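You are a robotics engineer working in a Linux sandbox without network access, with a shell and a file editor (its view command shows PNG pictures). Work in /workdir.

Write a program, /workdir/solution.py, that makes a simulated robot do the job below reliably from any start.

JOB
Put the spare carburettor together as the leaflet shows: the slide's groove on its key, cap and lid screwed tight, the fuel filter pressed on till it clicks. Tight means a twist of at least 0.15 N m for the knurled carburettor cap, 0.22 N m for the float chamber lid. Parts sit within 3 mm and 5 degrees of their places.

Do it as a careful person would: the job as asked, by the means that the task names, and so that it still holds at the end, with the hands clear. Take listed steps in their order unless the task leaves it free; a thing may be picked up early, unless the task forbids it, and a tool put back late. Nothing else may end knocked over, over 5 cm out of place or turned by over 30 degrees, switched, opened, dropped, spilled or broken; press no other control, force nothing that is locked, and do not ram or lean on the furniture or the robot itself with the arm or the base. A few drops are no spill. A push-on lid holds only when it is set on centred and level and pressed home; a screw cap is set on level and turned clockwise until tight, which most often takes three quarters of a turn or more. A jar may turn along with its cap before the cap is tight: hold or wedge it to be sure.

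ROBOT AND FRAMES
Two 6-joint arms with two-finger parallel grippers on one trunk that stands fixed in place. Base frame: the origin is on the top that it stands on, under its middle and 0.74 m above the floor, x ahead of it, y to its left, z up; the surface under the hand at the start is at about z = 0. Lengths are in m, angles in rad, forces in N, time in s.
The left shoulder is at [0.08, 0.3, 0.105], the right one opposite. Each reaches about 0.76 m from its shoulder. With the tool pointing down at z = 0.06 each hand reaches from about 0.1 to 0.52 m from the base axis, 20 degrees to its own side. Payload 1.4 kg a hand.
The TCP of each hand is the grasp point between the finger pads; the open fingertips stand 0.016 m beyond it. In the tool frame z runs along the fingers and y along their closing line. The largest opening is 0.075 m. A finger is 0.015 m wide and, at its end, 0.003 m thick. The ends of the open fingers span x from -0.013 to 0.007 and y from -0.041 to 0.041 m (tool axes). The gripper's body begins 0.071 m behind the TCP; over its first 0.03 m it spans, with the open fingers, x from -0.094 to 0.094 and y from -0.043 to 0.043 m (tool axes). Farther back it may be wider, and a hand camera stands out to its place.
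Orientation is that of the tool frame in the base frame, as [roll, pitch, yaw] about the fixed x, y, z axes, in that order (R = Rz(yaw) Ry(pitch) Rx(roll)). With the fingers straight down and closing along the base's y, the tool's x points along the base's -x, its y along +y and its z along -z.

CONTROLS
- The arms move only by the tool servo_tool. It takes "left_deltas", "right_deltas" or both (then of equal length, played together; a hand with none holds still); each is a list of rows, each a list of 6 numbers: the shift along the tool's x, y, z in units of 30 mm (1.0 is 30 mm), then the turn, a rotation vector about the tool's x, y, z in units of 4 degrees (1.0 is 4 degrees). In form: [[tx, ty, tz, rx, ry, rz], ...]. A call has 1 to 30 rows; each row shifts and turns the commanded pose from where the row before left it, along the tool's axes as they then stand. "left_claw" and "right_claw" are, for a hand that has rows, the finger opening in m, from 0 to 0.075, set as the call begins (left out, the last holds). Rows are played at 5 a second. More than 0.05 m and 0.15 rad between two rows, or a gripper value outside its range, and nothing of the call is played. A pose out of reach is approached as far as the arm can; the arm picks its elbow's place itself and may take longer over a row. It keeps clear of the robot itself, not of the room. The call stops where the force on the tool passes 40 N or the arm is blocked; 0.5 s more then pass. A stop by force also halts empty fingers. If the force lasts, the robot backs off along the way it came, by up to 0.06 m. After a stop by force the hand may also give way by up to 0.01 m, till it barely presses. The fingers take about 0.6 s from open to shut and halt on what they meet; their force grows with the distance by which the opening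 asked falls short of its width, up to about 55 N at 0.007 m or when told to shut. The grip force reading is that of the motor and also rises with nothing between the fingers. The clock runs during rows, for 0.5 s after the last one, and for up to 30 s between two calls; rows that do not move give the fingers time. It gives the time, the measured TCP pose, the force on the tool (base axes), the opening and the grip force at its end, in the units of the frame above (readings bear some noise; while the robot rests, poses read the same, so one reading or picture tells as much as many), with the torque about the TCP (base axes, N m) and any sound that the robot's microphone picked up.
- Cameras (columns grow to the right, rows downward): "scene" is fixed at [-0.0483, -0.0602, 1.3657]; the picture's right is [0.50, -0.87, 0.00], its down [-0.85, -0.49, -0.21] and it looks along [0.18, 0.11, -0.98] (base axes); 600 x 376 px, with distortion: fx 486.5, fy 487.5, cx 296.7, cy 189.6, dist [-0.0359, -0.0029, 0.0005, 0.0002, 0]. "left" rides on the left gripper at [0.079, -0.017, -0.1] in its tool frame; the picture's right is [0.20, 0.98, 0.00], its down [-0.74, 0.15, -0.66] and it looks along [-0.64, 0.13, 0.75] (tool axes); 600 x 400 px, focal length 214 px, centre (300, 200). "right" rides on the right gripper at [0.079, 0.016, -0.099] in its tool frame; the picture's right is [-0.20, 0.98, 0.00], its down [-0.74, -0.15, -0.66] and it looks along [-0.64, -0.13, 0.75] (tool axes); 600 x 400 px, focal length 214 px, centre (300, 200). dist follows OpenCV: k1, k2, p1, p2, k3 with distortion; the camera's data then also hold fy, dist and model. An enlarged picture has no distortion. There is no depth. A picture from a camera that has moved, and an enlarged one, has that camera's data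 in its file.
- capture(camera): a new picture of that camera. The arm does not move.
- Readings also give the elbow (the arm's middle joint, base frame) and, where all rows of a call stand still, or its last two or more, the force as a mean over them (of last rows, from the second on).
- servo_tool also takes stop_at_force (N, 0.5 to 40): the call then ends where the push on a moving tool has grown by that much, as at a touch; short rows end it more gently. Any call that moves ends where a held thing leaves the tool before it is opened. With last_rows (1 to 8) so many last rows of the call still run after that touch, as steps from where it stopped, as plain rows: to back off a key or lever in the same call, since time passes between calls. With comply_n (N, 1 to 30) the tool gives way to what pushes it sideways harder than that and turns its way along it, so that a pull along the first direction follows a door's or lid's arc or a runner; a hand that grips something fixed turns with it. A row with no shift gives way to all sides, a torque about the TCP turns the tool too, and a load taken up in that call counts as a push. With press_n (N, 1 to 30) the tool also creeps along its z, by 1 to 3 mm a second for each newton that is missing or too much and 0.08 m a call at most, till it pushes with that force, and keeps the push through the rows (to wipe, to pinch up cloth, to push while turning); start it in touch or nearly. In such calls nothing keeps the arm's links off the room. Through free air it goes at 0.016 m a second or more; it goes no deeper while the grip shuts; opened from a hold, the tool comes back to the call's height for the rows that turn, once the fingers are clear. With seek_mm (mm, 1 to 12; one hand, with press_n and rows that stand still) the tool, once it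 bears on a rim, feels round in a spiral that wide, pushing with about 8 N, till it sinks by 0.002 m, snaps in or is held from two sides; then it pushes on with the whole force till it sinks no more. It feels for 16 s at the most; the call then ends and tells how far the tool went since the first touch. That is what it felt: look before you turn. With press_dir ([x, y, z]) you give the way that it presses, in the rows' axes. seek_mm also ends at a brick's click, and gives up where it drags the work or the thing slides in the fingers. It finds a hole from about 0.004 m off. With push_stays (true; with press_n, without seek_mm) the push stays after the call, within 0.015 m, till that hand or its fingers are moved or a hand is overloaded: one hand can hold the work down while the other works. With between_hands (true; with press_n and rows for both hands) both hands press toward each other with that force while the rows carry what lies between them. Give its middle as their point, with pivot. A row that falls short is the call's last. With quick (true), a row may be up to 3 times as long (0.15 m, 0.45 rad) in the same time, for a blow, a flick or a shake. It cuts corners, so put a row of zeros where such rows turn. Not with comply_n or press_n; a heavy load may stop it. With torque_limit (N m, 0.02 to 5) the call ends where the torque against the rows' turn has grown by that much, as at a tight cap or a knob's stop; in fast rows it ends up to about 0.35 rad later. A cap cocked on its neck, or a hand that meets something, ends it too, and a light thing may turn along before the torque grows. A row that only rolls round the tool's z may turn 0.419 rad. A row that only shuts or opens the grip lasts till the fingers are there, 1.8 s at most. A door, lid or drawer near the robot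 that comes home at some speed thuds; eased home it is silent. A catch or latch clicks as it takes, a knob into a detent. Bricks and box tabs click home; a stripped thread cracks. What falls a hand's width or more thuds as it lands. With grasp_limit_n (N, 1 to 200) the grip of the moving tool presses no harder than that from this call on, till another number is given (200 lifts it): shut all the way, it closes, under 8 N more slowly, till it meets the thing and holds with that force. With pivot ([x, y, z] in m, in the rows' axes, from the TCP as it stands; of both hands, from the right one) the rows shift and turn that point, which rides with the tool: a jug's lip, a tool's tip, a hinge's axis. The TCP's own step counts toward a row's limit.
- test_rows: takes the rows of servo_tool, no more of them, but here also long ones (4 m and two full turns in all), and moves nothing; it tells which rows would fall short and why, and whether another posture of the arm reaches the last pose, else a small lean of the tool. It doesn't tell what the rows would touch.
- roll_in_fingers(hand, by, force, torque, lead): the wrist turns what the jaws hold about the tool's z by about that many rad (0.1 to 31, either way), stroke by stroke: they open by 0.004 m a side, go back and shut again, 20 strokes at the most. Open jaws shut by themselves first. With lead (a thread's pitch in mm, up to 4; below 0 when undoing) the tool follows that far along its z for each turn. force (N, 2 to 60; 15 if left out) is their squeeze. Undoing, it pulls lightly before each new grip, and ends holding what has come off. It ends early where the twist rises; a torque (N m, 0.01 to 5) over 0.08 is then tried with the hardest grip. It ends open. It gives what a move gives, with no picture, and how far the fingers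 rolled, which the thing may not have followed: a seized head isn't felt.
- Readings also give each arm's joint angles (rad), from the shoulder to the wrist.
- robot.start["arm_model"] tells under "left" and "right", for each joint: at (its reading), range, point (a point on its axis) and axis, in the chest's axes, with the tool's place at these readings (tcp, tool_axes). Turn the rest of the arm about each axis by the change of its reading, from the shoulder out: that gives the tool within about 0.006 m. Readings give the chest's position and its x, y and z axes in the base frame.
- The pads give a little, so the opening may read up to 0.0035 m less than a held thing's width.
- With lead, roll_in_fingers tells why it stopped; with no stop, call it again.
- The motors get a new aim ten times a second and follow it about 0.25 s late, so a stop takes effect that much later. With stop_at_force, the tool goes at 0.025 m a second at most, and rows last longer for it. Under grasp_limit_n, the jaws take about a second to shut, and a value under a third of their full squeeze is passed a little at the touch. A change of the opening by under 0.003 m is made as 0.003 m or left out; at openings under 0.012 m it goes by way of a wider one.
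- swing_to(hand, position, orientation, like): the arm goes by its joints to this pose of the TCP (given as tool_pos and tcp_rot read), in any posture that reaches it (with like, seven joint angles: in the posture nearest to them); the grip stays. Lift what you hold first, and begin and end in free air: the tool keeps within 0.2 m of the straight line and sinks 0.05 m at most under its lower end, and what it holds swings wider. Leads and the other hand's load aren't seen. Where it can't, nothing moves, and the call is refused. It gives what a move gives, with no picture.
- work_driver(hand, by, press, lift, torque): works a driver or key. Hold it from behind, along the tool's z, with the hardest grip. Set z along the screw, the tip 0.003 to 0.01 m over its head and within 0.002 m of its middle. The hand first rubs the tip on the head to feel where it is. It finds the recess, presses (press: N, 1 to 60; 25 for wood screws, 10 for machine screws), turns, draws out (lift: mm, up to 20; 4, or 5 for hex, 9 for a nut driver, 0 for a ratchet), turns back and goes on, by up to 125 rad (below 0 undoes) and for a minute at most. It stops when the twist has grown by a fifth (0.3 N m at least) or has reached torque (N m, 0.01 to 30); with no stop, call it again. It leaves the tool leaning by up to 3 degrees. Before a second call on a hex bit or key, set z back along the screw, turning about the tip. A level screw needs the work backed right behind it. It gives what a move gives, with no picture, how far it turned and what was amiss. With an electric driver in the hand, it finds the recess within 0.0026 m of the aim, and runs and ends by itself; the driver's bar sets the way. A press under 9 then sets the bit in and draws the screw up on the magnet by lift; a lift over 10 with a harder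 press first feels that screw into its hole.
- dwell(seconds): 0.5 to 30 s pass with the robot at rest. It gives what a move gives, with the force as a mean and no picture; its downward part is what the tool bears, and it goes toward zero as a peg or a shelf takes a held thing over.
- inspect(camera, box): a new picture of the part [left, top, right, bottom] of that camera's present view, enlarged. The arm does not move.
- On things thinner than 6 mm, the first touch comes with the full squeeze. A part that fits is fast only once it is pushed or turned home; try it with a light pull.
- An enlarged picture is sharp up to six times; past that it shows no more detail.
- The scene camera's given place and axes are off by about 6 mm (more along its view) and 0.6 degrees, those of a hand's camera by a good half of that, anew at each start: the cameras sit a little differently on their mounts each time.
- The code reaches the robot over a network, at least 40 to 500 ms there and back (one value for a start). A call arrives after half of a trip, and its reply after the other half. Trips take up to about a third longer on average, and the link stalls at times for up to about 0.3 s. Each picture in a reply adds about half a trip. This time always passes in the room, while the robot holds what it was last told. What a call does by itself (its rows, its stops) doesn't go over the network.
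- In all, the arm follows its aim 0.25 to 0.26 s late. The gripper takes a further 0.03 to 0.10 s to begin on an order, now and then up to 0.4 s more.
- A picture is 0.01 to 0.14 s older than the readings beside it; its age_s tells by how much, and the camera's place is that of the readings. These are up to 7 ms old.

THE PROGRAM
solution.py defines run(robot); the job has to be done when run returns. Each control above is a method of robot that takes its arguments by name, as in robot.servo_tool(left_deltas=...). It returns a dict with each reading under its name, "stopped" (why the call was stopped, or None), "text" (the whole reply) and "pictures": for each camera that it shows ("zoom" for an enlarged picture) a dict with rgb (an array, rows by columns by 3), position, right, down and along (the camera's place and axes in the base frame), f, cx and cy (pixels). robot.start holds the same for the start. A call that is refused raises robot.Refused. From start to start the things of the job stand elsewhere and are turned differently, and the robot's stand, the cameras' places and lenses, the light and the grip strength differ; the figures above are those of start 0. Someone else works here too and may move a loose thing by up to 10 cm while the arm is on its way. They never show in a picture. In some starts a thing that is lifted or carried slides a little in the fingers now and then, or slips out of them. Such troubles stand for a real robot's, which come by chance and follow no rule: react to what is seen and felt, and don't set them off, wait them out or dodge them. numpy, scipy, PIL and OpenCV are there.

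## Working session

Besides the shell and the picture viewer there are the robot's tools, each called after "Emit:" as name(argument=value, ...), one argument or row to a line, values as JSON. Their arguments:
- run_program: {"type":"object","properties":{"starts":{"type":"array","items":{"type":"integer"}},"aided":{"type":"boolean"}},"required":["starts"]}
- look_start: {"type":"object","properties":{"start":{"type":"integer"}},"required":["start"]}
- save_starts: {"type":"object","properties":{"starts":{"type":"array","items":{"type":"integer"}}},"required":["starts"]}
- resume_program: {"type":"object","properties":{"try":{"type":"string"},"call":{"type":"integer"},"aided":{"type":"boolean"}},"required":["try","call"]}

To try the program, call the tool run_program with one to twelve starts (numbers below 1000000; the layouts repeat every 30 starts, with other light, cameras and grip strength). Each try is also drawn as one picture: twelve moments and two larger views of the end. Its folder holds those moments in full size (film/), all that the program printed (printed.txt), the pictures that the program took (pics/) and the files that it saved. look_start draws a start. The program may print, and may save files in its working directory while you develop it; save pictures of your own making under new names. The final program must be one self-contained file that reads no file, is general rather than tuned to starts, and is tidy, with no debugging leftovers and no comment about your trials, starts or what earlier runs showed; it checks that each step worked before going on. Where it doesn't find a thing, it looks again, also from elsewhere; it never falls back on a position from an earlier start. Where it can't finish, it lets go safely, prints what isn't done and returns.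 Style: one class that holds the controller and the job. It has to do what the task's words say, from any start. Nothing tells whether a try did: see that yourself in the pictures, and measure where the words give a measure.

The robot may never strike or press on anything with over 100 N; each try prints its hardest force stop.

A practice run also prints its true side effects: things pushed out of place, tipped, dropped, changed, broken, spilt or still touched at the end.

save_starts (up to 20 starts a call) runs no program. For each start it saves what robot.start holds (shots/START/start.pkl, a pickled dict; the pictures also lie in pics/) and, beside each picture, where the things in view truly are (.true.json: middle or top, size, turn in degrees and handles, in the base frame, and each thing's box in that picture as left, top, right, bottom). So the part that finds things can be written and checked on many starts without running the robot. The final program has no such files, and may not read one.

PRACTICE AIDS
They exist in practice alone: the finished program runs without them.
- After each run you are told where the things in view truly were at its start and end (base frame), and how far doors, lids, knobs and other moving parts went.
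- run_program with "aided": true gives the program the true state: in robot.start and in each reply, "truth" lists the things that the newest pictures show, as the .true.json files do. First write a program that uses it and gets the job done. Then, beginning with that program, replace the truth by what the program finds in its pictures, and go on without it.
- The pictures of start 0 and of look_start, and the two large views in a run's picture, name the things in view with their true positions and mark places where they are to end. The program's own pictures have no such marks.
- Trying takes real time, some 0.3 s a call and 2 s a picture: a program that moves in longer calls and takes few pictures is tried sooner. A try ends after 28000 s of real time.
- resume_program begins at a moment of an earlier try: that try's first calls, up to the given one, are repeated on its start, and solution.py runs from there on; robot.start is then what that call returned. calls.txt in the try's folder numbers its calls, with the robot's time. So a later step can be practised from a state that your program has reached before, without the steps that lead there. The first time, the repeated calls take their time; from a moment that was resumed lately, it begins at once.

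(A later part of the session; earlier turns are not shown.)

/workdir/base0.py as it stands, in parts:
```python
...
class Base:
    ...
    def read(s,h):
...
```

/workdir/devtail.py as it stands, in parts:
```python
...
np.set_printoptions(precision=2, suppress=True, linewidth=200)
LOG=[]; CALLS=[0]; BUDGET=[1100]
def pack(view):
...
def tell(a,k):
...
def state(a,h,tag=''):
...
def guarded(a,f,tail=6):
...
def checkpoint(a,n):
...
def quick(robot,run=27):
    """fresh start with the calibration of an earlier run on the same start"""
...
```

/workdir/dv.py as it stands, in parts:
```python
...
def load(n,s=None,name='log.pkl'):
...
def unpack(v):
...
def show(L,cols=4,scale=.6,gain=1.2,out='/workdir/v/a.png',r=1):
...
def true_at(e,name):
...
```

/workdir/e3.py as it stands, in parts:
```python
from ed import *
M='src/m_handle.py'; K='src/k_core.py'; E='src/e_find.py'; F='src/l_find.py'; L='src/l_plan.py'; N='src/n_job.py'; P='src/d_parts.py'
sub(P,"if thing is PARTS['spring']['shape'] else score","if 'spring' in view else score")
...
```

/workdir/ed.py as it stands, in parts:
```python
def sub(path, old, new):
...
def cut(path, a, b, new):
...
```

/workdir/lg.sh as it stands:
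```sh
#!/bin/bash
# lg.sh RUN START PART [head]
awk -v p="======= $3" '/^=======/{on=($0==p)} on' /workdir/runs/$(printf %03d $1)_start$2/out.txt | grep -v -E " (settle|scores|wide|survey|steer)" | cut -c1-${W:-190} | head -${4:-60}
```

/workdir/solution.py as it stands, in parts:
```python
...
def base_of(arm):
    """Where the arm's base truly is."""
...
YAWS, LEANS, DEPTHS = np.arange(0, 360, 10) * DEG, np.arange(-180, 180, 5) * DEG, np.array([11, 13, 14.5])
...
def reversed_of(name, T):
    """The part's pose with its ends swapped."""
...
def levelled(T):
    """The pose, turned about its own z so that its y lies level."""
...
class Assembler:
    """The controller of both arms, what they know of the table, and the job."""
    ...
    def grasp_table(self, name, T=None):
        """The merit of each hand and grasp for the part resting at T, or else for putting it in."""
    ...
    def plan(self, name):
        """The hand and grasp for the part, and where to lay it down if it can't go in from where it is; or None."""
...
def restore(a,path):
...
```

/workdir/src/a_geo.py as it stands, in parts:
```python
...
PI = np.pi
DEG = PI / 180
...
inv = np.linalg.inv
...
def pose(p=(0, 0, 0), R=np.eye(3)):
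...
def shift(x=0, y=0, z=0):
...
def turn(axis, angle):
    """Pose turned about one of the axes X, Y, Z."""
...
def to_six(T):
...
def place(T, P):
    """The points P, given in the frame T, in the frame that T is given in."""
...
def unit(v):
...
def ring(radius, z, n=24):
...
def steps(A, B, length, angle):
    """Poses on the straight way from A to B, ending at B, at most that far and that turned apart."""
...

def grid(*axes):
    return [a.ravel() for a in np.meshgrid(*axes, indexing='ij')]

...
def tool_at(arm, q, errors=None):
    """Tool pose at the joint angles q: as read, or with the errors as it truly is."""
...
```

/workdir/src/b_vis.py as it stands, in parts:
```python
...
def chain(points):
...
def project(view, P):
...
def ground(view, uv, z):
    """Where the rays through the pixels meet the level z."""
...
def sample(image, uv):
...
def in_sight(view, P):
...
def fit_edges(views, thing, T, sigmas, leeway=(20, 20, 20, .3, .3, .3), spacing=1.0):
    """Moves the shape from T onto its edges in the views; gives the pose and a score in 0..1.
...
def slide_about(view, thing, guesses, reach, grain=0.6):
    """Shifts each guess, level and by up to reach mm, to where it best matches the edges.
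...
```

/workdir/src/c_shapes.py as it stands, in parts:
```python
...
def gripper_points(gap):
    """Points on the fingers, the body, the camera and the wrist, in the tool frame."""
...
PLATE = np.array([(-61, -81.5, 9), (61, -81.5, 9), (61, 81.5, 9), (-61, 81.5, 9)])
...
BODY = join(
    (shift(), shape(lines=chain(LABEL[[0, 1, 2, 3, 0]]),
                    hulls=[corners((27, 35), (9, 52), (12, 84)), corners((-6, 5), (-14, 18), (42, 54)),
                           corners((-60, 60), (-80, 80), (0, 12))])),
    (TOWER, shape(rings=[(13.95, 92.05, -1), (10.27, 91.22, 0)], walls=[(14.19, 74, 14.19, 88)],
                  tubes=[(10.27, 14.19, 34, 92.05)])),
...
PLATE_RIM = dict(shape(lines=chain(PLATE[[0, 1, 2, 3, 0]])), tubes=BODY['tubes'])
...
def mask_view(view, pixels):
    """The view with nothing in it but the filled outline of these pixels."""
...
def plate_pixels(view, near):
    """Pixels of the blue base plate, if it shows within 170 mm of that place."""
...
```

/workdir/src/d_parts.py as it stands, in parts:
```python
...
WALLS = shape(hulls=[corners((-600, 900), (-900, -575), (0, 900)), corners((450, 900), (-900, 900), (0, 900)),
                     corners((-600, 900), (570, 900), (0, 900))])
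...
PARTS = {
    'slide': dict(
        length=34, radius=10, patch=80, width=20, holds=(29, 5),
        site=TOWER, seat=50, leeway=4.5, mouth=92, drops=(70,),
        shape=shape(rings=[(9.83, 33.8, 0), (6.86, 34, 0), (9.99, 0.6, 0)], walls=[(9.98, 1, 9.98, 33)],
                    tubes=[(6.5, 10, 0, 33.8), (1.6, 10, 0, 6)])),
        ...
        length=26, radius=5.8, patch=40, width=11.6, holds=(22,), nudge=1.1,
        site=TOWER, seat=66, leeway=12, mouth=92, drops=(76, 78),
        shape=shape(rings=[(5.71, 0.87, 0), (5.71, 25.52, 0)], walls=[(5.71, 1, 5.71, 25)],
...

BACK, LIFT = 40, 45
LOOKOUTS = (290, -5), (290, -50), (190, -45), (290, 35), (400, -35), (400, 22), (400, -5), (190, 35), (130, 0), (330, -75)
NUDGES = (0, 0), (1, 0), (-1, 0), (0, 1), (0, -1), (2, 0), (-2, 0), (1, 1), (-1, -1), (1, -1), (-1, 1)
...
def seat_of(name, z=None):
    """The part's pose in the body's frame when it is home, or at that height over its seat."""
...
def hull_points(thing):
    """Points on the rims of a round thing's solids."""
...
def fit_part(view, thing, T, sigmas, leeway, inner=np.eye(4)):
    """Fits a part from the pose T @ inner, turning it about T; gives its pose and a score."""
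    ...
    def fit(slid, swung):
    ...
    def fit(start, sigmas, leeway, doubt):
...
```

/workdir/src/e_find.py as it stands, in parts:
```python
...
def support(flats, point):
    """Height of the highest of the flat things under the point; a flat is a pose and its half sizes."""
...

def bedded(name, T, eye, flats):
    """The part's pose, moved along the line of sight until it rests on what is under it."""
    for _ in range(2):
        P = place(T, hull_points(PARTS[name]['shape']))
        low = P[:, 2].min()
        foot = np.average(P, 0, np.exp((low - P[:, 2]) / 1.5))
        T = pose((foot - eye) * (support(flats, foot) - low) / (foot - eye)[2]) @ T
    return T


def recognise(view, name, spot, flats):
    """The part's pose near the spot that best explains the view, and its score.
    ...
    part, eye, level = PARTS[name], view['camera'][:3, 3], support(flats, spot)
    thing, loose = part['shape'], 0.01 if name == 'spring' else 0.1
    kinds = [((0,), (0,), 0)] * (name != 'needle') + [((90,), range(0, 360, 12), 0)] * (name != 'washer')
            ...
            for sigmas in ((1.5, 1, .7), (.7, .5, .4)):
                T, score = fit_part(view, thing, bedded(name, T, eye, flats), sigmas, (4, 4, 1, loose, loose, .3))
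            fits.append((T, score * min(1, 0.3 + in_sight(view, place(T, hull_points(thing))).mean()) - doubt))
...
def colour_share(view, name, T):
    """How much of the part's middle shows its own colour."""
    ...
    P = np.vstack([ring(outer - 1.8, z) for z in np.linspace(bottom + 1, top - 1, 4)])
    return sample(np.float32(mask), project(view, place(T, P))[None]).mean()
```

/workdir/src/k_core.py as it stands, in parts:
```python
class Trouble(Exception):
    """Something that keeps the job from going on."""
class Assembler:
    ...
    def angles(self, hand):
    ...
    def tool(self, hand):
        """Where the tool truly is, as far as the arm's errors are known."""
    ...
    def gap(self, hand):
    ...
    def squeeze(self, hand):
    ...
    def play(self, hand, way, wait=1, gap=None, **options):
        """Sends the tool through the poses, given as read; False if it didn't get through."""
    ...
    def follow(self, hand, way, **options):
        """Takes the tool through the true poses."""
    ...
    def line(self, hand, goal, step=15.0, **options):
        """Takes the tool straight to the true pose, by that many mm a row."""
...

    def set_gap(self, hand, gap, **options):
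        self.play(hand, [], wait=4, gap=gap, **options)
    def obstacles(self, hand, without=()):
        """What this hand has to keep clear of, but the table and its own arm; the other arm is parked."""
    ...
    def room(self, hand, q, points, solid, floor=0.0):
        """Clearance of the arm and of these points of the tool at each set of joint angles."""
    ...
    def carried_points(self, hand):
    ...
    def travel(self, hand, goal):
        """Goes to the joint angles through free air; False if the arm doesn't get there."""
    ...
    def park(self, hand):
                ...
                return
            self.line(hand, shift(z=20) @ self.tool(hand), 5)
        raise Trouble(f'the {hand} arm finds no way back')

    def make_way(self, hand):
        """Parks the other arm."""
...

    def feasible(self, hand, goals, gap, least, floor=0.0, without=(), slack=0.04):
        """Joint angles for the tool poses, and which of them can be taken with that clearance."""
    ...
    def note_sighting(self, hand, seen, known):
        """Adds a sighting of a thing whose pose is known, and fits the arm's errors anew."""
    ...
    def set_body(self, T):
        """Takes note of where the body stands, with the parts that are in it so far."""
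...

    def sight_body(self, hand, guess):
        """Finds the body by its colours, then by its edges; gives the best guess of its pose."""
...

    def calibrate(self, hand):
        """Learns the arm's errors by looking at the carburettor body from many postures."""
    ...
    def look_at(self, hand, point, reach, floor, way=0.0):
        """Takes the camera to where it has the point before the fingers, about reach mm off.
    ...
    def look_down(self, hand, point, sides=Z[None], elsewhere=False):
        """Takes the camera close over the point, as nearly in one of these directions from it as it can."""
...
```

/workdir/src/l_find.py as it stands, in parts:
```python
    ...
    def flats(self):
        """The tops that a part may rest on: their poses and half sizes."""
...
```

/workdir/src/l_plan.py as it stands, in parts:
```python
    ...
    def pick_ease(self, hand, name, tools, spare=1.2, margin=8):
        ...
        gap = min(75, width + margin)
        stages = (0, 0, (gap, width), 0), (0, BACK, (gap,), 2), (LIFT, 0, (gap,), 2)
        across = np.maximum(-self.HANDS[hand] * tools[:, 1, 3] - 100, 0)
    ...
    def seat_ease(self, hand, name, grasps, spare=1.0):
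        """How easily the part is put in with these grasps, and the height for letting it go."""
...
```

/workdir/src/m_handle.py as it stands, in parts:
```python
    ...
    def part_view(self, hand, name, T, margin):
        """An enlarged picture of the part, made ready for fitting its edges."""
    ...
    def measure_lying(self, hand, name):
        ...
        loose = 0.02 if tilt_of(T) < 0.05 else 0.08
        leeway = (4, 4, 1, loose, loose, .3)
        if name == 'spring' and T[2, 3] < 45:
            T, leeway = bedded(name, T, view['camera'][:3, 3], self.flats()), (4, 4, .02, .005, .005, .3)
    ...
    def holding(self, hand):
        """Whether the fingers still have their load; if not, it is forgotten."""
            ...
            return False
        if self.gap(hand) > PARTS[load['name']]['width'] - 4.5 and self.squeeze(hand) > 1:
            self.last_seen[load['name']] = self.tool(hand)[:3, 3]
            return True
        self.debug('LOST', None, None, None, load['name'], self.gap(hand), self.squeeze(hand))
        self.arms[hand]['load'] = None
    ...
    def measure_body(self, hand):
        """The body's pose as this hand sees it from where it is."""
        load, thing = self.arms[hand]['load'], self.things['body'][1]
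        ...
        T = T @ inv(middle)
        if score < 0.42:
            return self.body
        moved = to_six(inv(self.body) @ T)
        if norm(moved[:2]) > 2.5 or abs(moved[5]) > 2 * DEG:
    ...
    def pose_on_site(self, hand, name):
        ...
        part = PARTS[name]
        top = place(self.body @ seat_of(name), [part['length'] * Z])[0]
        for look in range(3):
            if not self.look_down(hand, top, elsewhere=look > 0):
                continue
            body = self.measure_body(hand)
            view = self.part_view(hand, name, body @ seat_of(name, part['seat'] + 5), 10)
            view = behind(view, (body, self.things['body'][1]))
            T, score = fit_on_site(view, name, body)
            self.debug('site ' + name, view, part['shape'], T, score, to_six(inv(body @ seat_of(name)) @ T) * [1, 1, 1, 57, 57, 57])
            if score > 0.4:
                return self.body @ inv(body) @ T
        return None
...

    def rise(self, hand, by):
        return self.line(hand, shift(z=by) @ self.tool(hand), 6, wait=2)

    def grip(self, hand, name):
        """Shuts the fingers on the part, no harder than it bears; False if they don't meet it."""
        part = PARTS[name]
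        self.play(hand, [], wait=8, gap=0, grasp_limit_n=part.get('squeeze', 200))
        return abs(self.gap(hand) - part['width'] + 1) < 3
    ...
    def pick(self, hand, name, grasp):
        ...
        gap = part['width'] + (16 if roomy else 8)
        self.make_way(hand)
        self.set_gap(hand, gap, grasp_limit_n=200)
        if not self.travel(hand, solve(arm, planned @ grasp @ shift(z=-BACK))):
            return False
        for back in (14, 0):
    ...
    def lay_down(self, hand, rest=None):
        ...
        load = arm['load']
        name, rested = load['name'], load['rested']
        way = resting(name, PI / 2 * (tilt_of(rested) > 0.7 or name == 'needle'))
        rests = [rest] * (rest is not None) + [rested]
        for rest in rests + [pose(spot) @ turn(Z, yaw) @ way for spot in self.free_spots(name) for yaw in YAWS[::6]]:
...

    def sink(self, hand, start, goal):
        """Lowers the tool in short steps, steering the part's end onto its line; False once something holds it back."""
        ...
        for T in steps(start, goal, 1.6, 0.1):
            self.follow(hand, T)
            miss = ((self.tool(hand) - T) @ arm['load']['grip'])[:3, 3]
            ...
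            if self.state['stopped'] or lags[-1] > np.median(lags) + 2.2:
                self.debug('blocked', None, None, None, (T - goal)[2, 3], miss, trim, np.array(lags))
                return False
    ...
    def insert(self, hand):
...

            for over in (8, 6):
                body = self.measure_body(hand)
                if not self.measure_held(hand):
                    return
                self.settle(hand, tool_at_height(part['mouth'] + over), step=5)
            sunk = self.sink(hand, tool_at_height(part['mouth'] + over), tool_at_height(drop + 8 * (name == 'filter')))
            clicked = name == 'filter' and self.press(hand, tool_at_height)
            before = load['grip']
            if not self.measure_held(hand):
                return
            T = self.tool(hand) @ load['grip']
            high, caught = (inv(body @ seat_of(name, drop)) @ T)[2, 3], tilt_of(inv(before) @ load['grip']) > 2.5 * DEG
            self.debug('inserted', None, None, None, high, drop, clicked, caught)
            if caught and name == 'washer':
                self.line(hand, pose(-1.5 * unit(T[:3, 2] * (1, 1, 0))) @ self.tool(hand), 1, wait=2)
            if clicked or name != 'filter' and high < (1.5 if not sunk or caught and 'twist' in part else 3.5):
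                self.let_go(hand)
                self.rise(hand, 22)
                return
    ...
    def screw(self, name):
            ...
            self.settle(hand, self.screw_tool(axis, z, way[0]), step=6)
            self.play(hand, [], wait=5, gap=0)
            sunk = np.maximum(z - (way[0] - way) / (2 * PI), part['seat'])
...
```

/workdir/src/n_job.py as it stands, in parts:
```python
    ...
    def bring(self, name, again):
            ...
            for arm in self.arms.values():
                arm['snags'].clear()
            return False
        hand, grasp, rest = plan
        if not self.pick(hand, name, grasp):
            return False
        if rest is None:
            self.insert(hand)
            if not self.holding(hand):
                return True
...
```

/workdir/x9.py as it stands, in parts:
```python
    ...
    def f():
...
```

```bash
cd /workdir && python3 - <<'E'
from dv import *
L=[]
for run,s in ((32,48),(32,47),(32,37),(32,38),(32,43),(32,32)):
    es=[e for e in load(run,s)['log'] if e['tag']=='held spring']
    for e in es[3:5]:
        L.append(e); t=e['truth']['slide spring']; print(s,e['t'],e['rest'][:2],true_at(e,'slide spring')[0]-place(e['body'],[(0,30,0)])[0],t['tilt'])
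show(L,cols=4,scale=.62,r=.8)
E
```

```text
48 422.0 (np.float64(0.5636387381553649), array([ 0.74, 28.23, -1.73])) [-1.    0.05 91.  ] 3
48 425.5 (np.float64(0.6647978749275207), array([-0.01, -6.97, -0.43])) [ -2.     0.09 105.  ] 3
47 503.1 (np.float64(0.5441002869606018), array([ 0.83, 23.27, -0.93])) [-0.06  3.   97.  ] 3
47 507.4 (np.float64(0.6448392000198364), array([ -0.44, -14.51,  -0.14])) [ -0.06   3.   108.  ] 2
37 431.3 (np.float64(0.4092842309474945), array([ 0.51, 22.78, -0.99])) [-0.96 -1.03 89.  ] 2
37 435.2 (np.float64(0.6758877606391906), array([ -0.13, -13.06,  -0.65])) [  0.07  -2.   107.  ] 3
38 503.0 (np.float64(0.3703503687381744), array([ 0.43, 17.58, -0.26])) [ 0.  0. 89.] 1
38 508.2 (np.float64(0.722255527973175), array([ 0.27, -8.67, -0.88])) [  0.01  -1.   109.  ] 1
43 460.4 (np.float64(0.5059574570655823), array([ 0.18,  7.81, -0.13])) [ 0.08 -1.   92.  ] 0
32 481.2 (np.float64(0.5551191482543945), array([ 1.14, 29.49, -2.66])) [ 1.02 -0.98 92.  ] 1
32 485.7 (np.float64(0.6283125281333923), array([ 0.42, -4.97, -3.07])) [  2.07  -2.95 103.  ] 1
```

View /workdir/v/a.png

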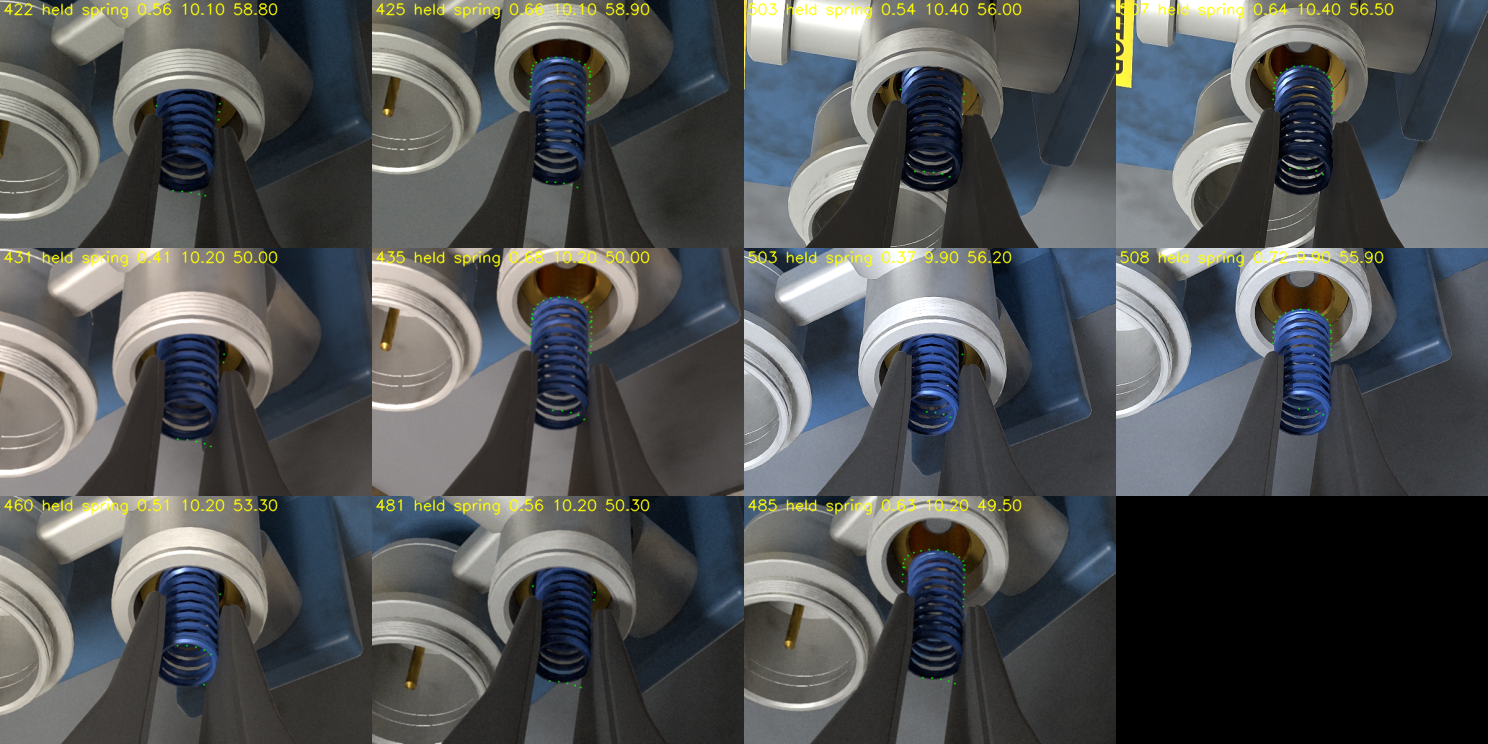

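```bash
cd /workdir && tail -32 runs/032_start32/out.txt | cut -c1-210; cat t44.py; cat ed.py; cat mk.sh
```

```text
  626 #355 body 0.55 [-0.84 -0.67 -1.06  0.03  0.2  -0.14]
  626 #356 held spring 0.78 [ 0.01  0.06 -0.05] [ 0.02  0.   -0.04] 10.20 49.90
   ! servo_tool None ['left hand out of reach, approached as far as the arm can: row 1 (row 1: joint 4 at its end (1 is at the shoulder); short by 0.004 m and 0.017 rad)']
  629 #358 body 0.56 [-0.84 -0.67 -1.12  0.03  0.21 -0.12]
  629 #359 held spring 0.78 [0.05 0.44 0.24] [-0.02  0.02  0.21] 10.20 49.90
   ! servo_tool None ['left hand out of reach, approached as far as the arm can: row 1 (row 1: joint 4 at its end (1 is at the shoulder); short by 0.005 m and 0.017 rad)']
   ! servo_tool None ['left hand out of reach, approached as far as the arm can: row 1 (row 1: joint 4 at its end (1 is at the shoulder); short by 0.008 m and 0.035 rad)']
  632 #361 steer [-1.18  3.91 -8.38] [-0.83  2.5   0.  ]
   ! servo_tool None ['left hand out of reach, approached as far as the arm can: row 1 (row 1: joint 4 at its end (1 is at the shoulder); short by 0.009 m and 0.035 rad)']
  633 #362 steer [-1.18  3.91 -6.85] [-1.65  2.5   0.  ]
   ! servo_tool None ['left hand out of reach, approached as far as the arm can: row 1 (row 1: joint 4 at its end (1 is at the shoulder); short by 0.007 m and 0.035 rad)']
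  634 #363 blocked 15.38 [-1.15  3.41 -5.31] [-1.65  2.5   0.  ] [-9.26 -8.38 -6.85 -5.31]
  634 #364 held spring 0.74 [ 0.03 -0.96 -0.42] [ 0.05 -0.08 -0.46] 10.20 50.20
  634 #364 inserted 10.52 78 False False
   ! servo_tool None ['left hand out of reach, approached as far as the arm can: row 2 (row 2: joint 4 at its end (1 is at the shoulder); short by 0.006 m and 0.0 rad)']
  636 #366 body 0.50 [-1.5   0.21 -0.88  0.04  0.2  -0.26]
  636 #367 held spring 0.74 [-0.08  0.52  0.18] [-0.01  0.07  0.18] 10.20 49.50
   ! servo_tool None ['left hand out of reach, approached as far as the arm can: row 1 (row 1: joint 4 at its end (1 is at the shoulder); short by 0.004 m and 0.017 rad)']
  639 #369 body 0.53 [-1.41  0.19 -1.06  0.04  0.19 -0.26]
  639 #370 held spring 0.74 [-0.06  0.26  0.18] [-0.03  0.05  0.18] 10.20 50.30
   ! servo_tool None ['left hand out of reach, approached as far as the arm can: row 1 (row 1: joint 4 at its end (1 is at the shoulder); short by 0.005 m and 0.017 rad)']
   ! servo_tool None ['left hand out of reach, approached as far as the arm can: row 1 (row 1: joint 4 at its end (1 is at the shoulder); short by 0.009 m and 0.035 rad)']
  642 #372 steer [-1.91  0.13 -7.94] [-1.33  0.09  0.  ]
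   ! servo_tool None ['left hand out of reach, approached as far as the arm can: row 1 (row 1: joint 4 at its end (1 is at the shoulder); short by 0.007 m and 0.035 rad)']
  643 #373 steer [-1.83  0.34 -6.47] [-2.5   0.33  0.  ]
   ! servo_tool None ['left hand out of reach, approached as far as the arm can: row 1 (row 1: joint 4 at its end (1 is at the shoulder); short by 0.006 m and 0.035 rad)']
  644 #374 blocked 15.38 [-1.95  0.33 -4.94] [-2.5   0.33  0.  ] [-9.36 -7.94 -6.47 -4.94]
  644 #375 held spring 0.72 [0.18 0.11 0.05] [-0.01 -0.09  0.05] 10.20 50.00
  644 #375 inserted 10.39 78 False False
   ! servo_tool None ['left hand out of reach, approached as far as the arm can: row 2 (row 2: joint 4 at its end (1 is at the shoulder); short by 0.006 m and 0.0 rad)']
TROUBLE there is nowhere to lay the spring down
The left hand stays where it is: there is nowhere to lay the spring down
import sys,time
exec(open('/workdir/solution.py').read())
class R: Refused=ValueError
run_=int(sys.argv[1])
for s in map(int,sys.argv[2:]):
    r=R(); r.start=pickle.load(open(f'shots/{s}/start.pkl','rb')); a=Assembler(r); restore(a,f'runs/{run_:03d}_start{s}/after_prepare.pkl')
    for n in PARTS:
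        t=time.time(); p=a.plan(n); a.things.pop(n); a.fitted.append(n); a.set_body(a.body)
        if time.time()-t>3: print('   took',round(time.time()-t))
def sub(path, old, new):
    s=open(path).read(); assert s.count(old)==1, (path, s.count(old), old[:70]); open(path,'w').write(s.replace(old,new))
def cut(path, a, b, new):
    s=open(path).read(); i=s.index(a); j=s.index(b,i+1) if b else len(s); open(path,'w').write(s[:i]+new+s[j:])
#!/bin/bash
cd /workdir; cat src/*.py devtail.py $1 > solution.py; python3 -c "import ast;ast.parse(open('/workdir/solution.py').read())"
```

```bash
cd /workdir && cp -r src old/src_ctx9 && python3 - <<'E'
from ed import *
K='src/k_core.py'; M='src/m_handle.py'; F='src/l_find.py'; J='src/n_job.py'; D='src/d_parts.py'
# rising, getting clear
cut(M,"    def rise(self, hand, by):","    def grip(","")
sub(K,'''    def set_gap(self, hand, gap, **options):''','''    def rise(self, hand, by):
        """Lifts the tool straight up, or by the shoulder alone where another joint is at its end."""
        if not self.line(hand, shift(z=by) @ self.tool(hand), 6, wait=2) and 'out of reach' in self.state['text']:
            way = self.angles(hand) - np.outer(np.linspace(0, by / 300, 5), np.eye(6)[1])
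            self.play(hand, tool_at(self.arms[hand], way), wait=2)

    def set_gap(self, hand, gap, **options):''')
sub(K,"            self.line(hand, shift(z=20) @ self.tool(hand), 5)\n","            self.rise(hand, 20)\n")
cut(K,"    def make_way(self, hand):","    def feasible(",'''    def get_clear(self, hand, points):
        """Rises if these points of the tool are close to anything."""
        for _ in range(2):
            if self.room(hand, self.angles(hand), points, self.obstacles(hand)) < 4:
                self.rise(hand, 20)

    def take_turn(self, hand, gap):
        """Parks the other arm, and sets the opening of this hand in free air."""
        self.active = hand
        self.park('right' if hand == 'left' else 'left')
        if abs(self.gap(hand) - gap) > 2:
            self.get_clear(hand, np.vstack([gripper_points(g) for g in np.linspace(self.gap(hand), gap, 9)]))
            self.set_gap(hand, gap, grasp_limit_n=200)

''')
sub(J,"            self.make_way(hand)\n","            self.take_turn(hand, 75)\n")
sub(F,'''        self.make_way(hand)
        if self.gap(hand) > 3:
            self.set_gap(hand, 0)
''','''        self.take_turn(hand, 0)
''')
sub(F,'''        self.make_way(hand)
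        self.set_gap(hand, 0)
''','''        self.take_turn(hand, 0)
''')
sub(M,'''        self.make_way(hand)
        self.set_gap(hand, gap, grasp_limit_n=200)
        if not self.travel(''','''        self.take_turn(hand, gap)
        if not self.travel(''')
sub(M,'''        self.make_way(hand)
        self.set_gap(hand, gap, grasp_limit_n=200)
        if len(yaws)''','''        self.take_turn(hand, gap)
        if len(yaws)''')
sub(M,"self.play(hand, [], wait=5, gap=0)","self.play(hand, [], wait=5, gap=0, grasp_limit_n=200)")
sub(M,'''        name, rested = load['name'], load['rested']
''','''        name, rested = load['name'], load['rested']
        self.get_clear(hand, self.carried_points(hand))
''')
# body
cut(K,"    def sight_body(self, hand, guess):","    def calibrate(",'''    def body_in(self, view, starts, near, anew):
        """The body's pose and a score, by its colours and then by its edges.

        starts: poses to try as they are; anew: whether it may stand anywhere about the pose that is near.
        """
        pixels = plate_pixels(view, near[:3, 3])
        if pixels is not None:
            rough = [near]
            if anew:
                middle, size, angle = cv2.minAreaRect(np.float32(ground(view, pixels, 9)[:, :2]))
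                yaw = angle * DEG + PI / 2 * (size[0] > size[1])
                rough = [shift(*middle) @ turn(Z, yaw + half) for half in (0, PI)]
                near = shift(*middle)
            starts = starts + [fit_edges([mask_view(view, pixels)], PLATE_RIM, T, (30, 20, 12, 8, 5, 3, 2),
                                         (10, 10, 10, .02, .02, .1), 4)[0] for T in rough]
        fits = [fit_edges([view], BODY, start, (3, 2.5, 2, 1.5, 1, 1, .6, .5, .4)) for start in starts]
        T, score = max(fits, key=lambda fit: fit[1], default=(near, 0.0))
        self.debug('body', view, BODY, T, score, to_six(inv(near) @ T) * [1, 1, 1, 57, 57, 57], np.array([f[1] for f in fits]))
        return (T if score > 0.48 else near), score > 0.48

    def sight_body(self, hand, guess):
        """Takes the body as a landmark if it shows; gives the best guess of its pose."""
        sightings = len(self.arms[hand]['sightings'])
        view = self.view(hand, place(guess, np.vstack([PLATE, (0, 30, 94)])), 10 if sightings > 2 else 40)
        T, seen = self.body_in(view, [guess] if sightings else [], guess, self.body is None)
        if not seen:
            return T
        if self.body is None:
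            self.set_body(T)
            self.things['walls'] = (self.body, WALLS)
        self.note_sighting(hand, T @ shift(z=60), self.body @ shift(z=60))
        return self.body

    def find_body(self, hand):
        """Looks for the body from high above, as it is no longer where it was."""
        guess = self.body
        for way in (0.0, 0.0, 0.9, -0.9):
            if self.look_at(hand, guess[:3, 3] + 40 * X, 210, 130, way):
                guess, seen = self.body_in(self.view(hand, place(guess, PLATE), 60), [guess], guess, True)
                if seen:
                    return self.set_body(guess)
        raise Trouble('the carburettor body is not to be seen')

''')
sub(K,'''"""The body's pose and a score, by its colours and then by its edges.
''','''"""The body's likeliest pose, by its colours and then by its edges, and whether that is sure.
''')
sub(M,'''"""The body's pose as this hand sees it from where it is."""''','''"""The body's pose as this hand sees it from where it is; None if the hand had to go and look for it."""''')
sub(M,'''        if score < 0.42:
            return self.body
''','''        if score < 0.42:
            return self.body if score > 0.25 else self.find_body(hand)
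''')
cut(M,"        top = place(self.body @ seat_of(name), [part['length'] * Z])[0]","            view = self.part_view(hand, name, body @",'''        for look in range(3):
            top = place(self.body @ seat_of(name), [part['length'] * Z])[0]
            body = self.measure_body(hand) if self.look_down(hand, top, elsewhere=look > 0) else None
            if body is None:
                continue
''')
sub(M,"            if score > 0.4:\n                return self.body @ inv(body) @ T","            self.debug('share', None, None, None, colour_share(view, name, T))\n            if score > 0.4 and colour_share(view, name, T) > 0.3:\n                return self.body @ inv(body) @ T")
# insertion
cut(M,"    def sink(self, hand, start, goal):","            self.follow(hand, T)",'''    def sink(self, hand, way):
        """Lowers the tool through the poses in short steps, steering the part's end; False once something holds it back."""
        arm = self.arms[hand]
        lags, trim = [(self.tool(hand) - way[0])[2, 3]], np.zeros(3)
        for T in np.concatenate([steps(A, B, 1.6, 0.1) for A, B in chain(way)]):
''')
sub(M,"(T - goal)[2, 3]","(T - way[-1])[2, 3]")
cut(M,"            for over in (8, 6):","            T = self.tool(hand) @ load['grip']\n            high",'''            for over in (8, 6):
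                body = self.measure_body(hand)
                if body is None or not self.measure_held(hand):
                    return
                if self.seat_ease(hand, name, (spin @ inv(load['grip']))[None], -1)[0][0] == -np.inf:
                    self.debug('NO LONGER')
                    return
                self.settle(hand, tool_at_height(part['mouth'] + over), step=5)
            way = [tool_at_height(z) for z in (part['mouth'] + over, drop + 8 * (name == 'filter'))]
            if name == 'spring':  # its distance from the camera is unsure, so it enters along the line of sight
                sight = unit(way[0][:3, :3] @ (load['grip'] - arm['mount'])[:3, 3])
                way[1:1] = pose(np.outer((-2.5, 3), sight)) @ tool_at_height(SLIDE_TOP)
            sunk = self.sink(hand, way)
            clicked = name == 'filter' and self.press(hand, tool_at_height)
            before = load['grip']
            if not (self.holding(hand) if name == 'spring' else self.measure_held(hand)):
                return
''')
sub(D,"BACK, LIFT = 40, 45\n","SLIDE_TOP = PARTS['slide']['seat'] + PARTS['slide']['length']\nBACK, LIFT = 40, 45\n")
sub(D,"drops=(76, 78),","drops=(76, 78, 80.5),")
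sub(J,'''        if rest is None:
            self.insert(hand)
''','''        for _ in range(2 * (rest is None)):
            self.insert(hand)
''')
sub(J,'''                arm['snags'].clear()
''','''                arm['snags'].clear()
            del self.things[name]
''')
sub('src/e_find.py',"    return sample(np.float32(mask), project(view, place(T, P))[None]).mean()","    P = place(T, P)\n    return np.average(sample(np.float32(mask), project(view, P)[None])[0], weights=in_sight(view, P) + 0.01)")
sub('devtail.py','BUDGET=[1100]','BUDGET=[1400]')
E
grep -n "make_way" src/*.py; ./mk.sh x9.py; python3 - <<'E'
import sys; sys.path.insert(0,'/workdir')
from dv import *
for run in (29,32):
  for f in sorted(glob.glob(f'/workdir/runs/{run:03d}_start*/log.pkl')):
    s=int(f.split('start')[1].split('/')[0]); o=[]
    for e in pickle.load(open(f,'rb'))['log']:
        if e['tag'].startswith('site '):
            n=e['tag'][5:]; o.append('%s %.2f/%.2f'%(n[:3],e['rest'][0],colour_share(unpack(e['view']),n,e['T'])))
    print(run,s,*o)
E
```

```text
29 0 sli 0.98/0.96 nee 0.80/1.00
29 1 sli 0.98/0.99 nee 0.89/0.97 spr 0.90/0.84 flo 0.84/1.00 was 0.93/1.00
29 11 sli 0.99/0.95 nee 0.81/0.91 spr 0.85/0.70 flo 0.84/1.00 was 0.94/0.73
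29 12 sli 0.97/0.97 nee 0.83/1.00 spr 0.86/0.87 flo 0.86/1.00 was 0.92/1.00
29 13 sli 0.88/0.96 nee 0.93/0.00 spr 0.90/0.93 flo 0.85/1.00 was 0.89/1.00
29 15 sli 0.99/0.38 nee 0.88/0.93 spr 0.87/0.69 flo 0.80/1.00 was 0.93/0.84
29 16 sli 0.84/0.97 nee 0.82/1.00 spr 0.83/0.85 spr 0.79/0.59
29 19 sli 0.98/0.95 nee 0.92/0.95 spr 0.89/1.00 flo 0.86/1.00 was 0.89/0.99
29 2 sli 0.95/0.96 nee 0.76/1.00 spr 0.88/0.79 flo 0.84/1.00 was 0.85/0.99
29 4 sli 0.98/0.96 nee 0.81/1.00 spr 0.86/0.94 flo 0.82/1.00 was 0.92/1.00
29 6 sli 0.98/0.97 nee 0.93/1.00 spr 0.88/1.00 flo 0.79/1.00 was 0.83/1.00
29 9 sli 0.98/0.99 nee 0.93/0.89 spr 0.91/0.65 flo 0.85/1.00 was 0.77/1.00 was 0.82/1.00
32 30 sli 0.99/0.96 nee 0.88/1.00
32 32 sli 0.98/0.99 nee 0.79/1.00
32 33 sli 0.83/0.95 nee 0.88/1.00 spr 0.87/0.81 flo 0.80/1.00 was 0.88/1.00
32 35 sli 0.48/0.00
32 37 sli 0.98/0.98 nee 0.77/0.92 spr 0.87/0.77 flo 0.07/0.32 flo 0.08/0.21 flo 0.07/0.22
32 38 sli 0.98/0.99 nee 0.93/1.00 spr 0.89/1.00 flo 0.84/1.00 was 0.93/1.00
32 40 sli 0.98/0.95 nee 0.86/0.99 spr 0.80/0.66 flo 0.82/1.00 was 0.81/1.00
32 43 sli 0.96/0.99 nee 0.87/0.98 spr 0.90/0.81 flo 0.86/1.00 was 0.80/0.99
32 44 sli 0.98/0.99 nee 0.91/1.00
32 46 sli 0.98/0.96 nee 0.88/1.00 spr 0.86/0.90 flo 0.86/1.00 was 0.95/1.00
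32 47 sli 0.85/0.95 nee 0.93/1.00 spr 0.89/1.00 flo 0.86/1.00 was 0.90/1.00
32 48 sli 0.99/0.95 nee 0.88/0.99 spr 0.89/0.92 flo 0.82/1.00
```

```bash
cd /workdir && python3 - <<'E'
from ed import *
sub('src/m_handle.py',"            self.debug('share', None, None, None, colour_share(view, name, T))\n            if score > 0.4 and colour_share(view, name, T) > 0.3:","            if score + 0.3 * colour_share(view, name, T) > 0.7:")
E
./mk.sh x9.py; cat > t46.py <<'E'
import sys,time
exec(open('/workdir/solution.py').read())
class R: Refused=ValueError
def offline(run_,s,f='log.pkl'):
    r=R(); r.start=pickle.load(open(f'shots/{s%30}/start.pkl','rb')); a=Assembler(r); restore(a,f'runs/{run_:03d}_start{s}/{f}')
    for h in a.arms: a.arms[h]['snags']=[]; a.arms[h]['load']=None
    return a
if __name__=='__main__':
  for run_,s in ((32,30),(32,44),(29,0)):
    a=offline(run_,s); T=a.things['spring'][0]; print(s,a.fitted,T[:3,3],T[:3,2],[base_of(a.arms[h])[:2,3] for h in a.arms],a.body[:2,3])
    t=time.time(); p=a.plan('spring'); print(time.time()-t)
    for TT in (levelled(T),levelled(reversed_of('spring',T))):
        tb=a.grasp_table('spring',TT); print('pick leans',{int(LEANS[k]/DEG):round(tb[:,:,k].max(),1) for k in range(72) if tb[:,:,k].max()>-np.inf})
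    tb=a.grasp_table('spring'); print('seat leans',{int(LEANS[k]/DEG):round(tb[:,:,k].max(),1) for k in range(72) if tb[:,:,k].max()>-np.inf})
E
python3 t46.py; W=200 ./lg.sh 32 44 spring 30
```

```text
30 ['slide', 'needle'] [393.89 194.15   4.57] [0.19 0.98 0.01] [array([ 76.58, 287.18]), array([  79.92, -317.12])] [291.21  63.74]
    0 #0 plan spring left [180.  90.] 2 -3.71 -0.04 (array([153.5 ,  88.74,   5.71]), array([0.5 , 0.87, 0.  ]))
18.54932403564453
pick leans {-105: np.float64(-0.9), 80: np.float64(-0.6), 85: np.float64(-0.2), 90: np.float64(-0.1), 95: np.float64(-0.2), 100: np.float64(-0.4), 105: np.float64(-0.9)}
pick leans {-105: np.float64(-1.0), -100: np.float64(-0.4), -95: np.float64(-0.2), -90: np.float64(-0.0), -85: np.float64(-0.2), -80: np.float64(-0.4), 75: np.float64(-1.2), 80: np.float64(-0.4), 85: np.float64(-0.2), 90: np.float64(-0.0), 95: np.float64(-0.2), 100: np.float64(-0.4), 105: np.float64(-1.0)}
seat leans {-65: np.float64(-1.7), -59: np.float64(-1.5), -55: np.float64(-1.4), -50: np.float64(-1.3), -45: np.float64(-1.2), -40: np.float64(-1.0), -35: np.float64(-0.9), -29: np.float64(-0.8), -25: np.float64(-0.6), -20: np.float64(-0.5), -14: np.float64(-0.3), -10: np.float64(-0.2), -5: np.float64(-0.1), 0: np.float64(-0.2), 5: np.float64(-0.2), 10: np.float64(-0.3), 14: np.float64(-0.3), 20: np.float64(-0.5), 25: np.float64(-0.6), 29: np.float64(-0.8), 35: np.float64(-0.9), 40: np.float64(-1.0), 45: np.float64(-1.2), 50: np.float64(-1.4), 55: np.float64(-1.6), 59: np.float64(-2.0)}
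44 ['slide', 'needle'] [416.6  411.9    4.96] [ 0.99  0.14 -0.  ] [array([ 57.88, 304.79]), array([  58.12, -301.79])] [284.06  29.05]
    0 #0 plan spring left [  0. -90.] 2 -3.97 -0.30 (array([150.04, -11.64,   5.71]), array([ 0.77, -0.64,  0.  ]))
19.201647520065308
pick leans {-105: np.float64(-0.6), -100: np.float64(-0.3), -95: np.float64(-0.2), -90: np.float64(-0.2), -85: np.float64(-2.0)}
pick leans {95: np.float64(-1.0)}
seat leans {-65: np.float64(-1.7), -59: np.float64(-1.5), -55: np.float64(-1.4), -50: np.float64(-1.3), -45: np.float64(-1.2), -40: np.float64(-1.0), -35: np.float64(-0.9), -29: np.float64(-0.8), -25: np.float64(-0.6), -20: np.float64(-0.5), -14: np.float64(-0.3), -10: np.float64(-0.2), -5: np.float64(-0.4), 0: np.float64(-0.5), 5: np.float64(-0.4), 10: np.float64(-0.3), 14: np.float64(-0.3), 20: np.float64(-0.5), 25: np.float64(-0.6), 29: np.float64(-0.8), 35: np.float64(-0.9), 40: np.float64(-1.0), 45: np.float64(-1.2), 50: np.float64(-1.4), 55: np.float64(-1.6), 59: np.float64(-2.0)}
0 ['slide', 'needle'] [398.03 221.05   7.15] [-0.21 -0.95 -0.24] [array([ 76.28, 287.69]), array([  77.52, -316.87])] [290.32  63.26]
    0 #0 plan spring left [  0. -90.] 2 -4.06 -0.38 (array([150.04,  91.64,   5.71]), array([0.77, 0.64, 0.  ]))
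19.027470588684082
pick leans {}
pick leans {-105: np.float64(-1.0), -100: np.float64(-0.6), -95: np.float64(-0.4), -90: np.float64(-0.4), -85: np.float64(-0.9), 90: np.float64(-0.4)}
seat leans {-65: np.float64(-1.7), -59: np.float64(-1.5), -55: np.float64(-1.4), -50: np.float64(-1.3), -45: np.float64(-1.2), -40: np.float64(-1.0), -35: np.float64(-0.9), -29: np.float64(-0.8), -25: np.float64(-0.6), -20: np.float64(-0.5), -14: np.float64(-0.3), -10: np.float64(-0.2), -5: np.float64(-0.1), 0: np.float64(-0.2), 5: np.float64(-0.2), 10: np.float64(-0.3), 14: np.float64(-0.3), 20: np.float64(-0.5), 25: np.float64(-0.6), 29: np.float64(-0.8), 35: np.float64(-0.9), 40: np.float64(-1.0), 45: np.float64(-1.2), 50: np.float64(-1.4), 55: np.float64(-1.6), 59: np.float64(-2.0)}
======= spring
  355 #192 spot 0.7800252 spring [416.19 404.57  15.41] 0.55
  355 #192 plan spring left [330. -10.] 2 -0.11 0.07 None
  363 #195 lying spring 0.91388834 [ 1.96  0.68 -0.01  0.01  0.32  8.12]
  368 #199 lying spring 0.67082953 [ 0.21 -1.47  0.02  0.14 -0.12 -4.17]
  375 #203 spot 0.7755934 spring [418.83 397.65  13.06] 1.00
  375 #203 plan spring left [ 60. -10.] 2 -0.10 0.09 None
  384 #206 lying spring 0.69758874 [ 0.99  4.1   0.07  0.08  0.17 -5.33]
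  389 #210 lying spring 0.6342678 [ 1.07 -0.37  0.01  0.03  0.06 -1.96]
  394 #213 grip 10.50 59.80
  396 #215 held spring 0.55 [-0.68 11.76  0.96] [ 3.93  0.75 -6.3 ] 10.50 60.00
  396 #215 seat ease -inf 76
  396 #215 NO WAY
  401 #217 held spring 0.59 [ 0.11  2.32 -0.1 ] [ 0.53 -0.06 -0.76] 10.50 60.00
  419 #226 spot 0.74612296 spring [413.26 409.42  17.56] 90.23
  419 #226 NO PLAN
  445 #229 spot 0.78324986 spring [428.16 414.44   4.24] 89.79
  445 #229 NO PLAN
  470 #232 spot 0.7870351 spring [428.69 413.53   5.02] 89.98
  470 #232 NO PLAN
  494 #235 spot 0.7805853 spring [427.59 413.86   4.68] 89.96
  494 #235 NO PLAN
  519 #238 spot 0.6913289 spring [428.67 413.56   5.18] 90.45
  519 #238 NO PLAN
  544 #241 spot 0.76221156 spring [428.98 414.55   4.2 ] 90.23
  544 #241 NO PLAN
  568 #244 spot 0.7691158 spring [429.66 414.73   4.79] 90.31
  568 #244 NO PLAN
  592 #247 spot 0.7665916 spring [426.87 414.36   4.19] 90.20
  592 #247 NO PLAN
```

```bash
cd /workdir && python3 - <<'E'
from ed import *
import re,glob
E_='src/e_find.py'; M='src/m_handle.py'
cut(E_,"def bedded(name, T, eye, flats):","def recognise(",'''def bedded(name, T, eye, flats):
    """The poses along the line of sight at which the part may rest on something; near an edge there are two."""
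    P = place(T, hull_points(PARTS[name]['shape']))
    low = P[:, 2].min()
    foot = np.average(P, 0, np.exp((low - P[:, 2]) / 1.5))
    moves = {level: (foot - eye) * (level - low) / (foot - eye)[2] for level in {0.0, *(F[2, 3] for F, _ in flats)}}
    return [pose(move) @ T for level, move in moves.items()
            if level in [support(flats, point) for point in foot + move + ring(5, 0, 8)]] or [T]


''')
sub(E_,"thing, loose = part['shape'], 0.01 if name == 'spring' else 0.1","thing, leeway = part['shape'], BEDDED if name == 'spring' else (4, 4, 1, .1, .1, .3)")
sub(E_,"T, score = fit_part(view, thing, bedded(name, T, eye, flats), sigmas, (4, 4, 1, loose, loose, .3))","T, score = best(fit_part(view, thing, start, sigmas, leeway) for start in bedded(name, T, eye, flats))")
sub('src/d_parts.py',"BACK, LIFT = 40, 45\n","BACK, LIFT = 40, 45\nBEDDED = 4, 4, .02, .005, .005, .3  # leeway of a fit that keeps a part flat on what it rests on\n")
cut(M,"        leeway = (4, 4, 1, loose, loose, .3)\n        if name == 'spring' and","        T0 = T",'''        starts, leeway = [T], (4, 4, 1, loose, loose, .3)
        if name == 'spring' and T[2, 3] < 45:
            starts, leeway = bedded(name, T, view['camera'][:3, 3], self.flats()), BEDDED
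        fits = [fit_part(view, thing, start, (1.2, 1, .7, .5, .4, .3), leeway)
                for start in starts + slide_about(view, thing, np.array(starts), 10)]
''')
sub('src/a_geo.py','''def grid(*axes):''','''def best(fits):
    """Of items that hold a score in second place, the one with the highest."""
    return max(fits, key=lambda fit: fit[1])


def grid(*axes):''')
for f in glob.glob('src/*.py'):
    s=open(f).read(); s2=re.sub(r"max\(fits, key=lambda (fit|item): \1\[1\]\)","best(fits)",s)
    if f.endswith('a_geo.py'): continue
    open(f,'w').write(s2)
sub('src/l_plan.py',"        stages = (0, 0, (gap, width), 0), (0, BACK","        graze = 2 if name == 'washer' else 1  # the fingertips may brush what the part lies on\n        stages = (graze, 0, (gap, width), 0), (0, BACK")
sub(M,'''        if self.gap(hand) > PARTS[load['name']]['width'] - 4.5 and self.squeeze(hand) > 1:
            self.last_seen[load['name']] = self.tool(hand)[:3, 3]
''','''        self.last_seen[load['name']] = self.tool(hand)[:3, 3]
        if self.gap(hand) > PARTS[load['name']]['width'] - 4.5 and self.squeeze(hand) > 1:
''')
E
./mk.sh x9.py; python3 t46.py | grep -v leans
cat > x11.py <<'E'
def run(robot):
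    a,s=quick(robot,29)
    def f():
        try:
            for n in list(PARTS)[:4]:
                print('=======',n); a.fit(n); tell(a,n); checkpoint(a,n)
        except Trouble as e: print('TROUBLE',e)
        a.clear_away()
    guarded(a,f,1)
E
./mk.sh x11.py
```

```text
30 ['slide', 'needle'] [393.89 194.15   4.57] [0.19 0.98 0.01] [array([ 76.58, 287.18]), array([  79.92, -317.12])] [291.21  63.74]
    0 #0 plan spring left [180.  90.] 2 -2.89 0.09 (array([153.5 ,  88.74,   5.71]), array([0.5 , 0.87, 0.  ]))
20.216535568237305
44 ['slide', 'needle'] [416.6  411.9    4.96] [ 0.99  0.14 -0.  ] [array([ 57.88, 304.79]), array([  58.12, -301.79])] [284.06  29.05]
    0 #0 plan spring left [  0. -95.] 2 -3.16 -0.02 (array([150.04, -51.64,   5.71]), array([ 0.77, -0.64,  0.  ]))
20.351930618286133
0 ['slide', 'needle'] [398.03 221.05   7.15] [-0.21 -0.95 -0.24] [array([ 76.28, 287.69]), array([  77.52, -316.87])] [290.32  63.26]
    0 #0 plan spring left [180.  90.] 2 -3.33 -0.35 (array([153.5 ,  88.74,   5.71]), array([0.5 , 0.87, 0.  ]))
19.444690942764282
```

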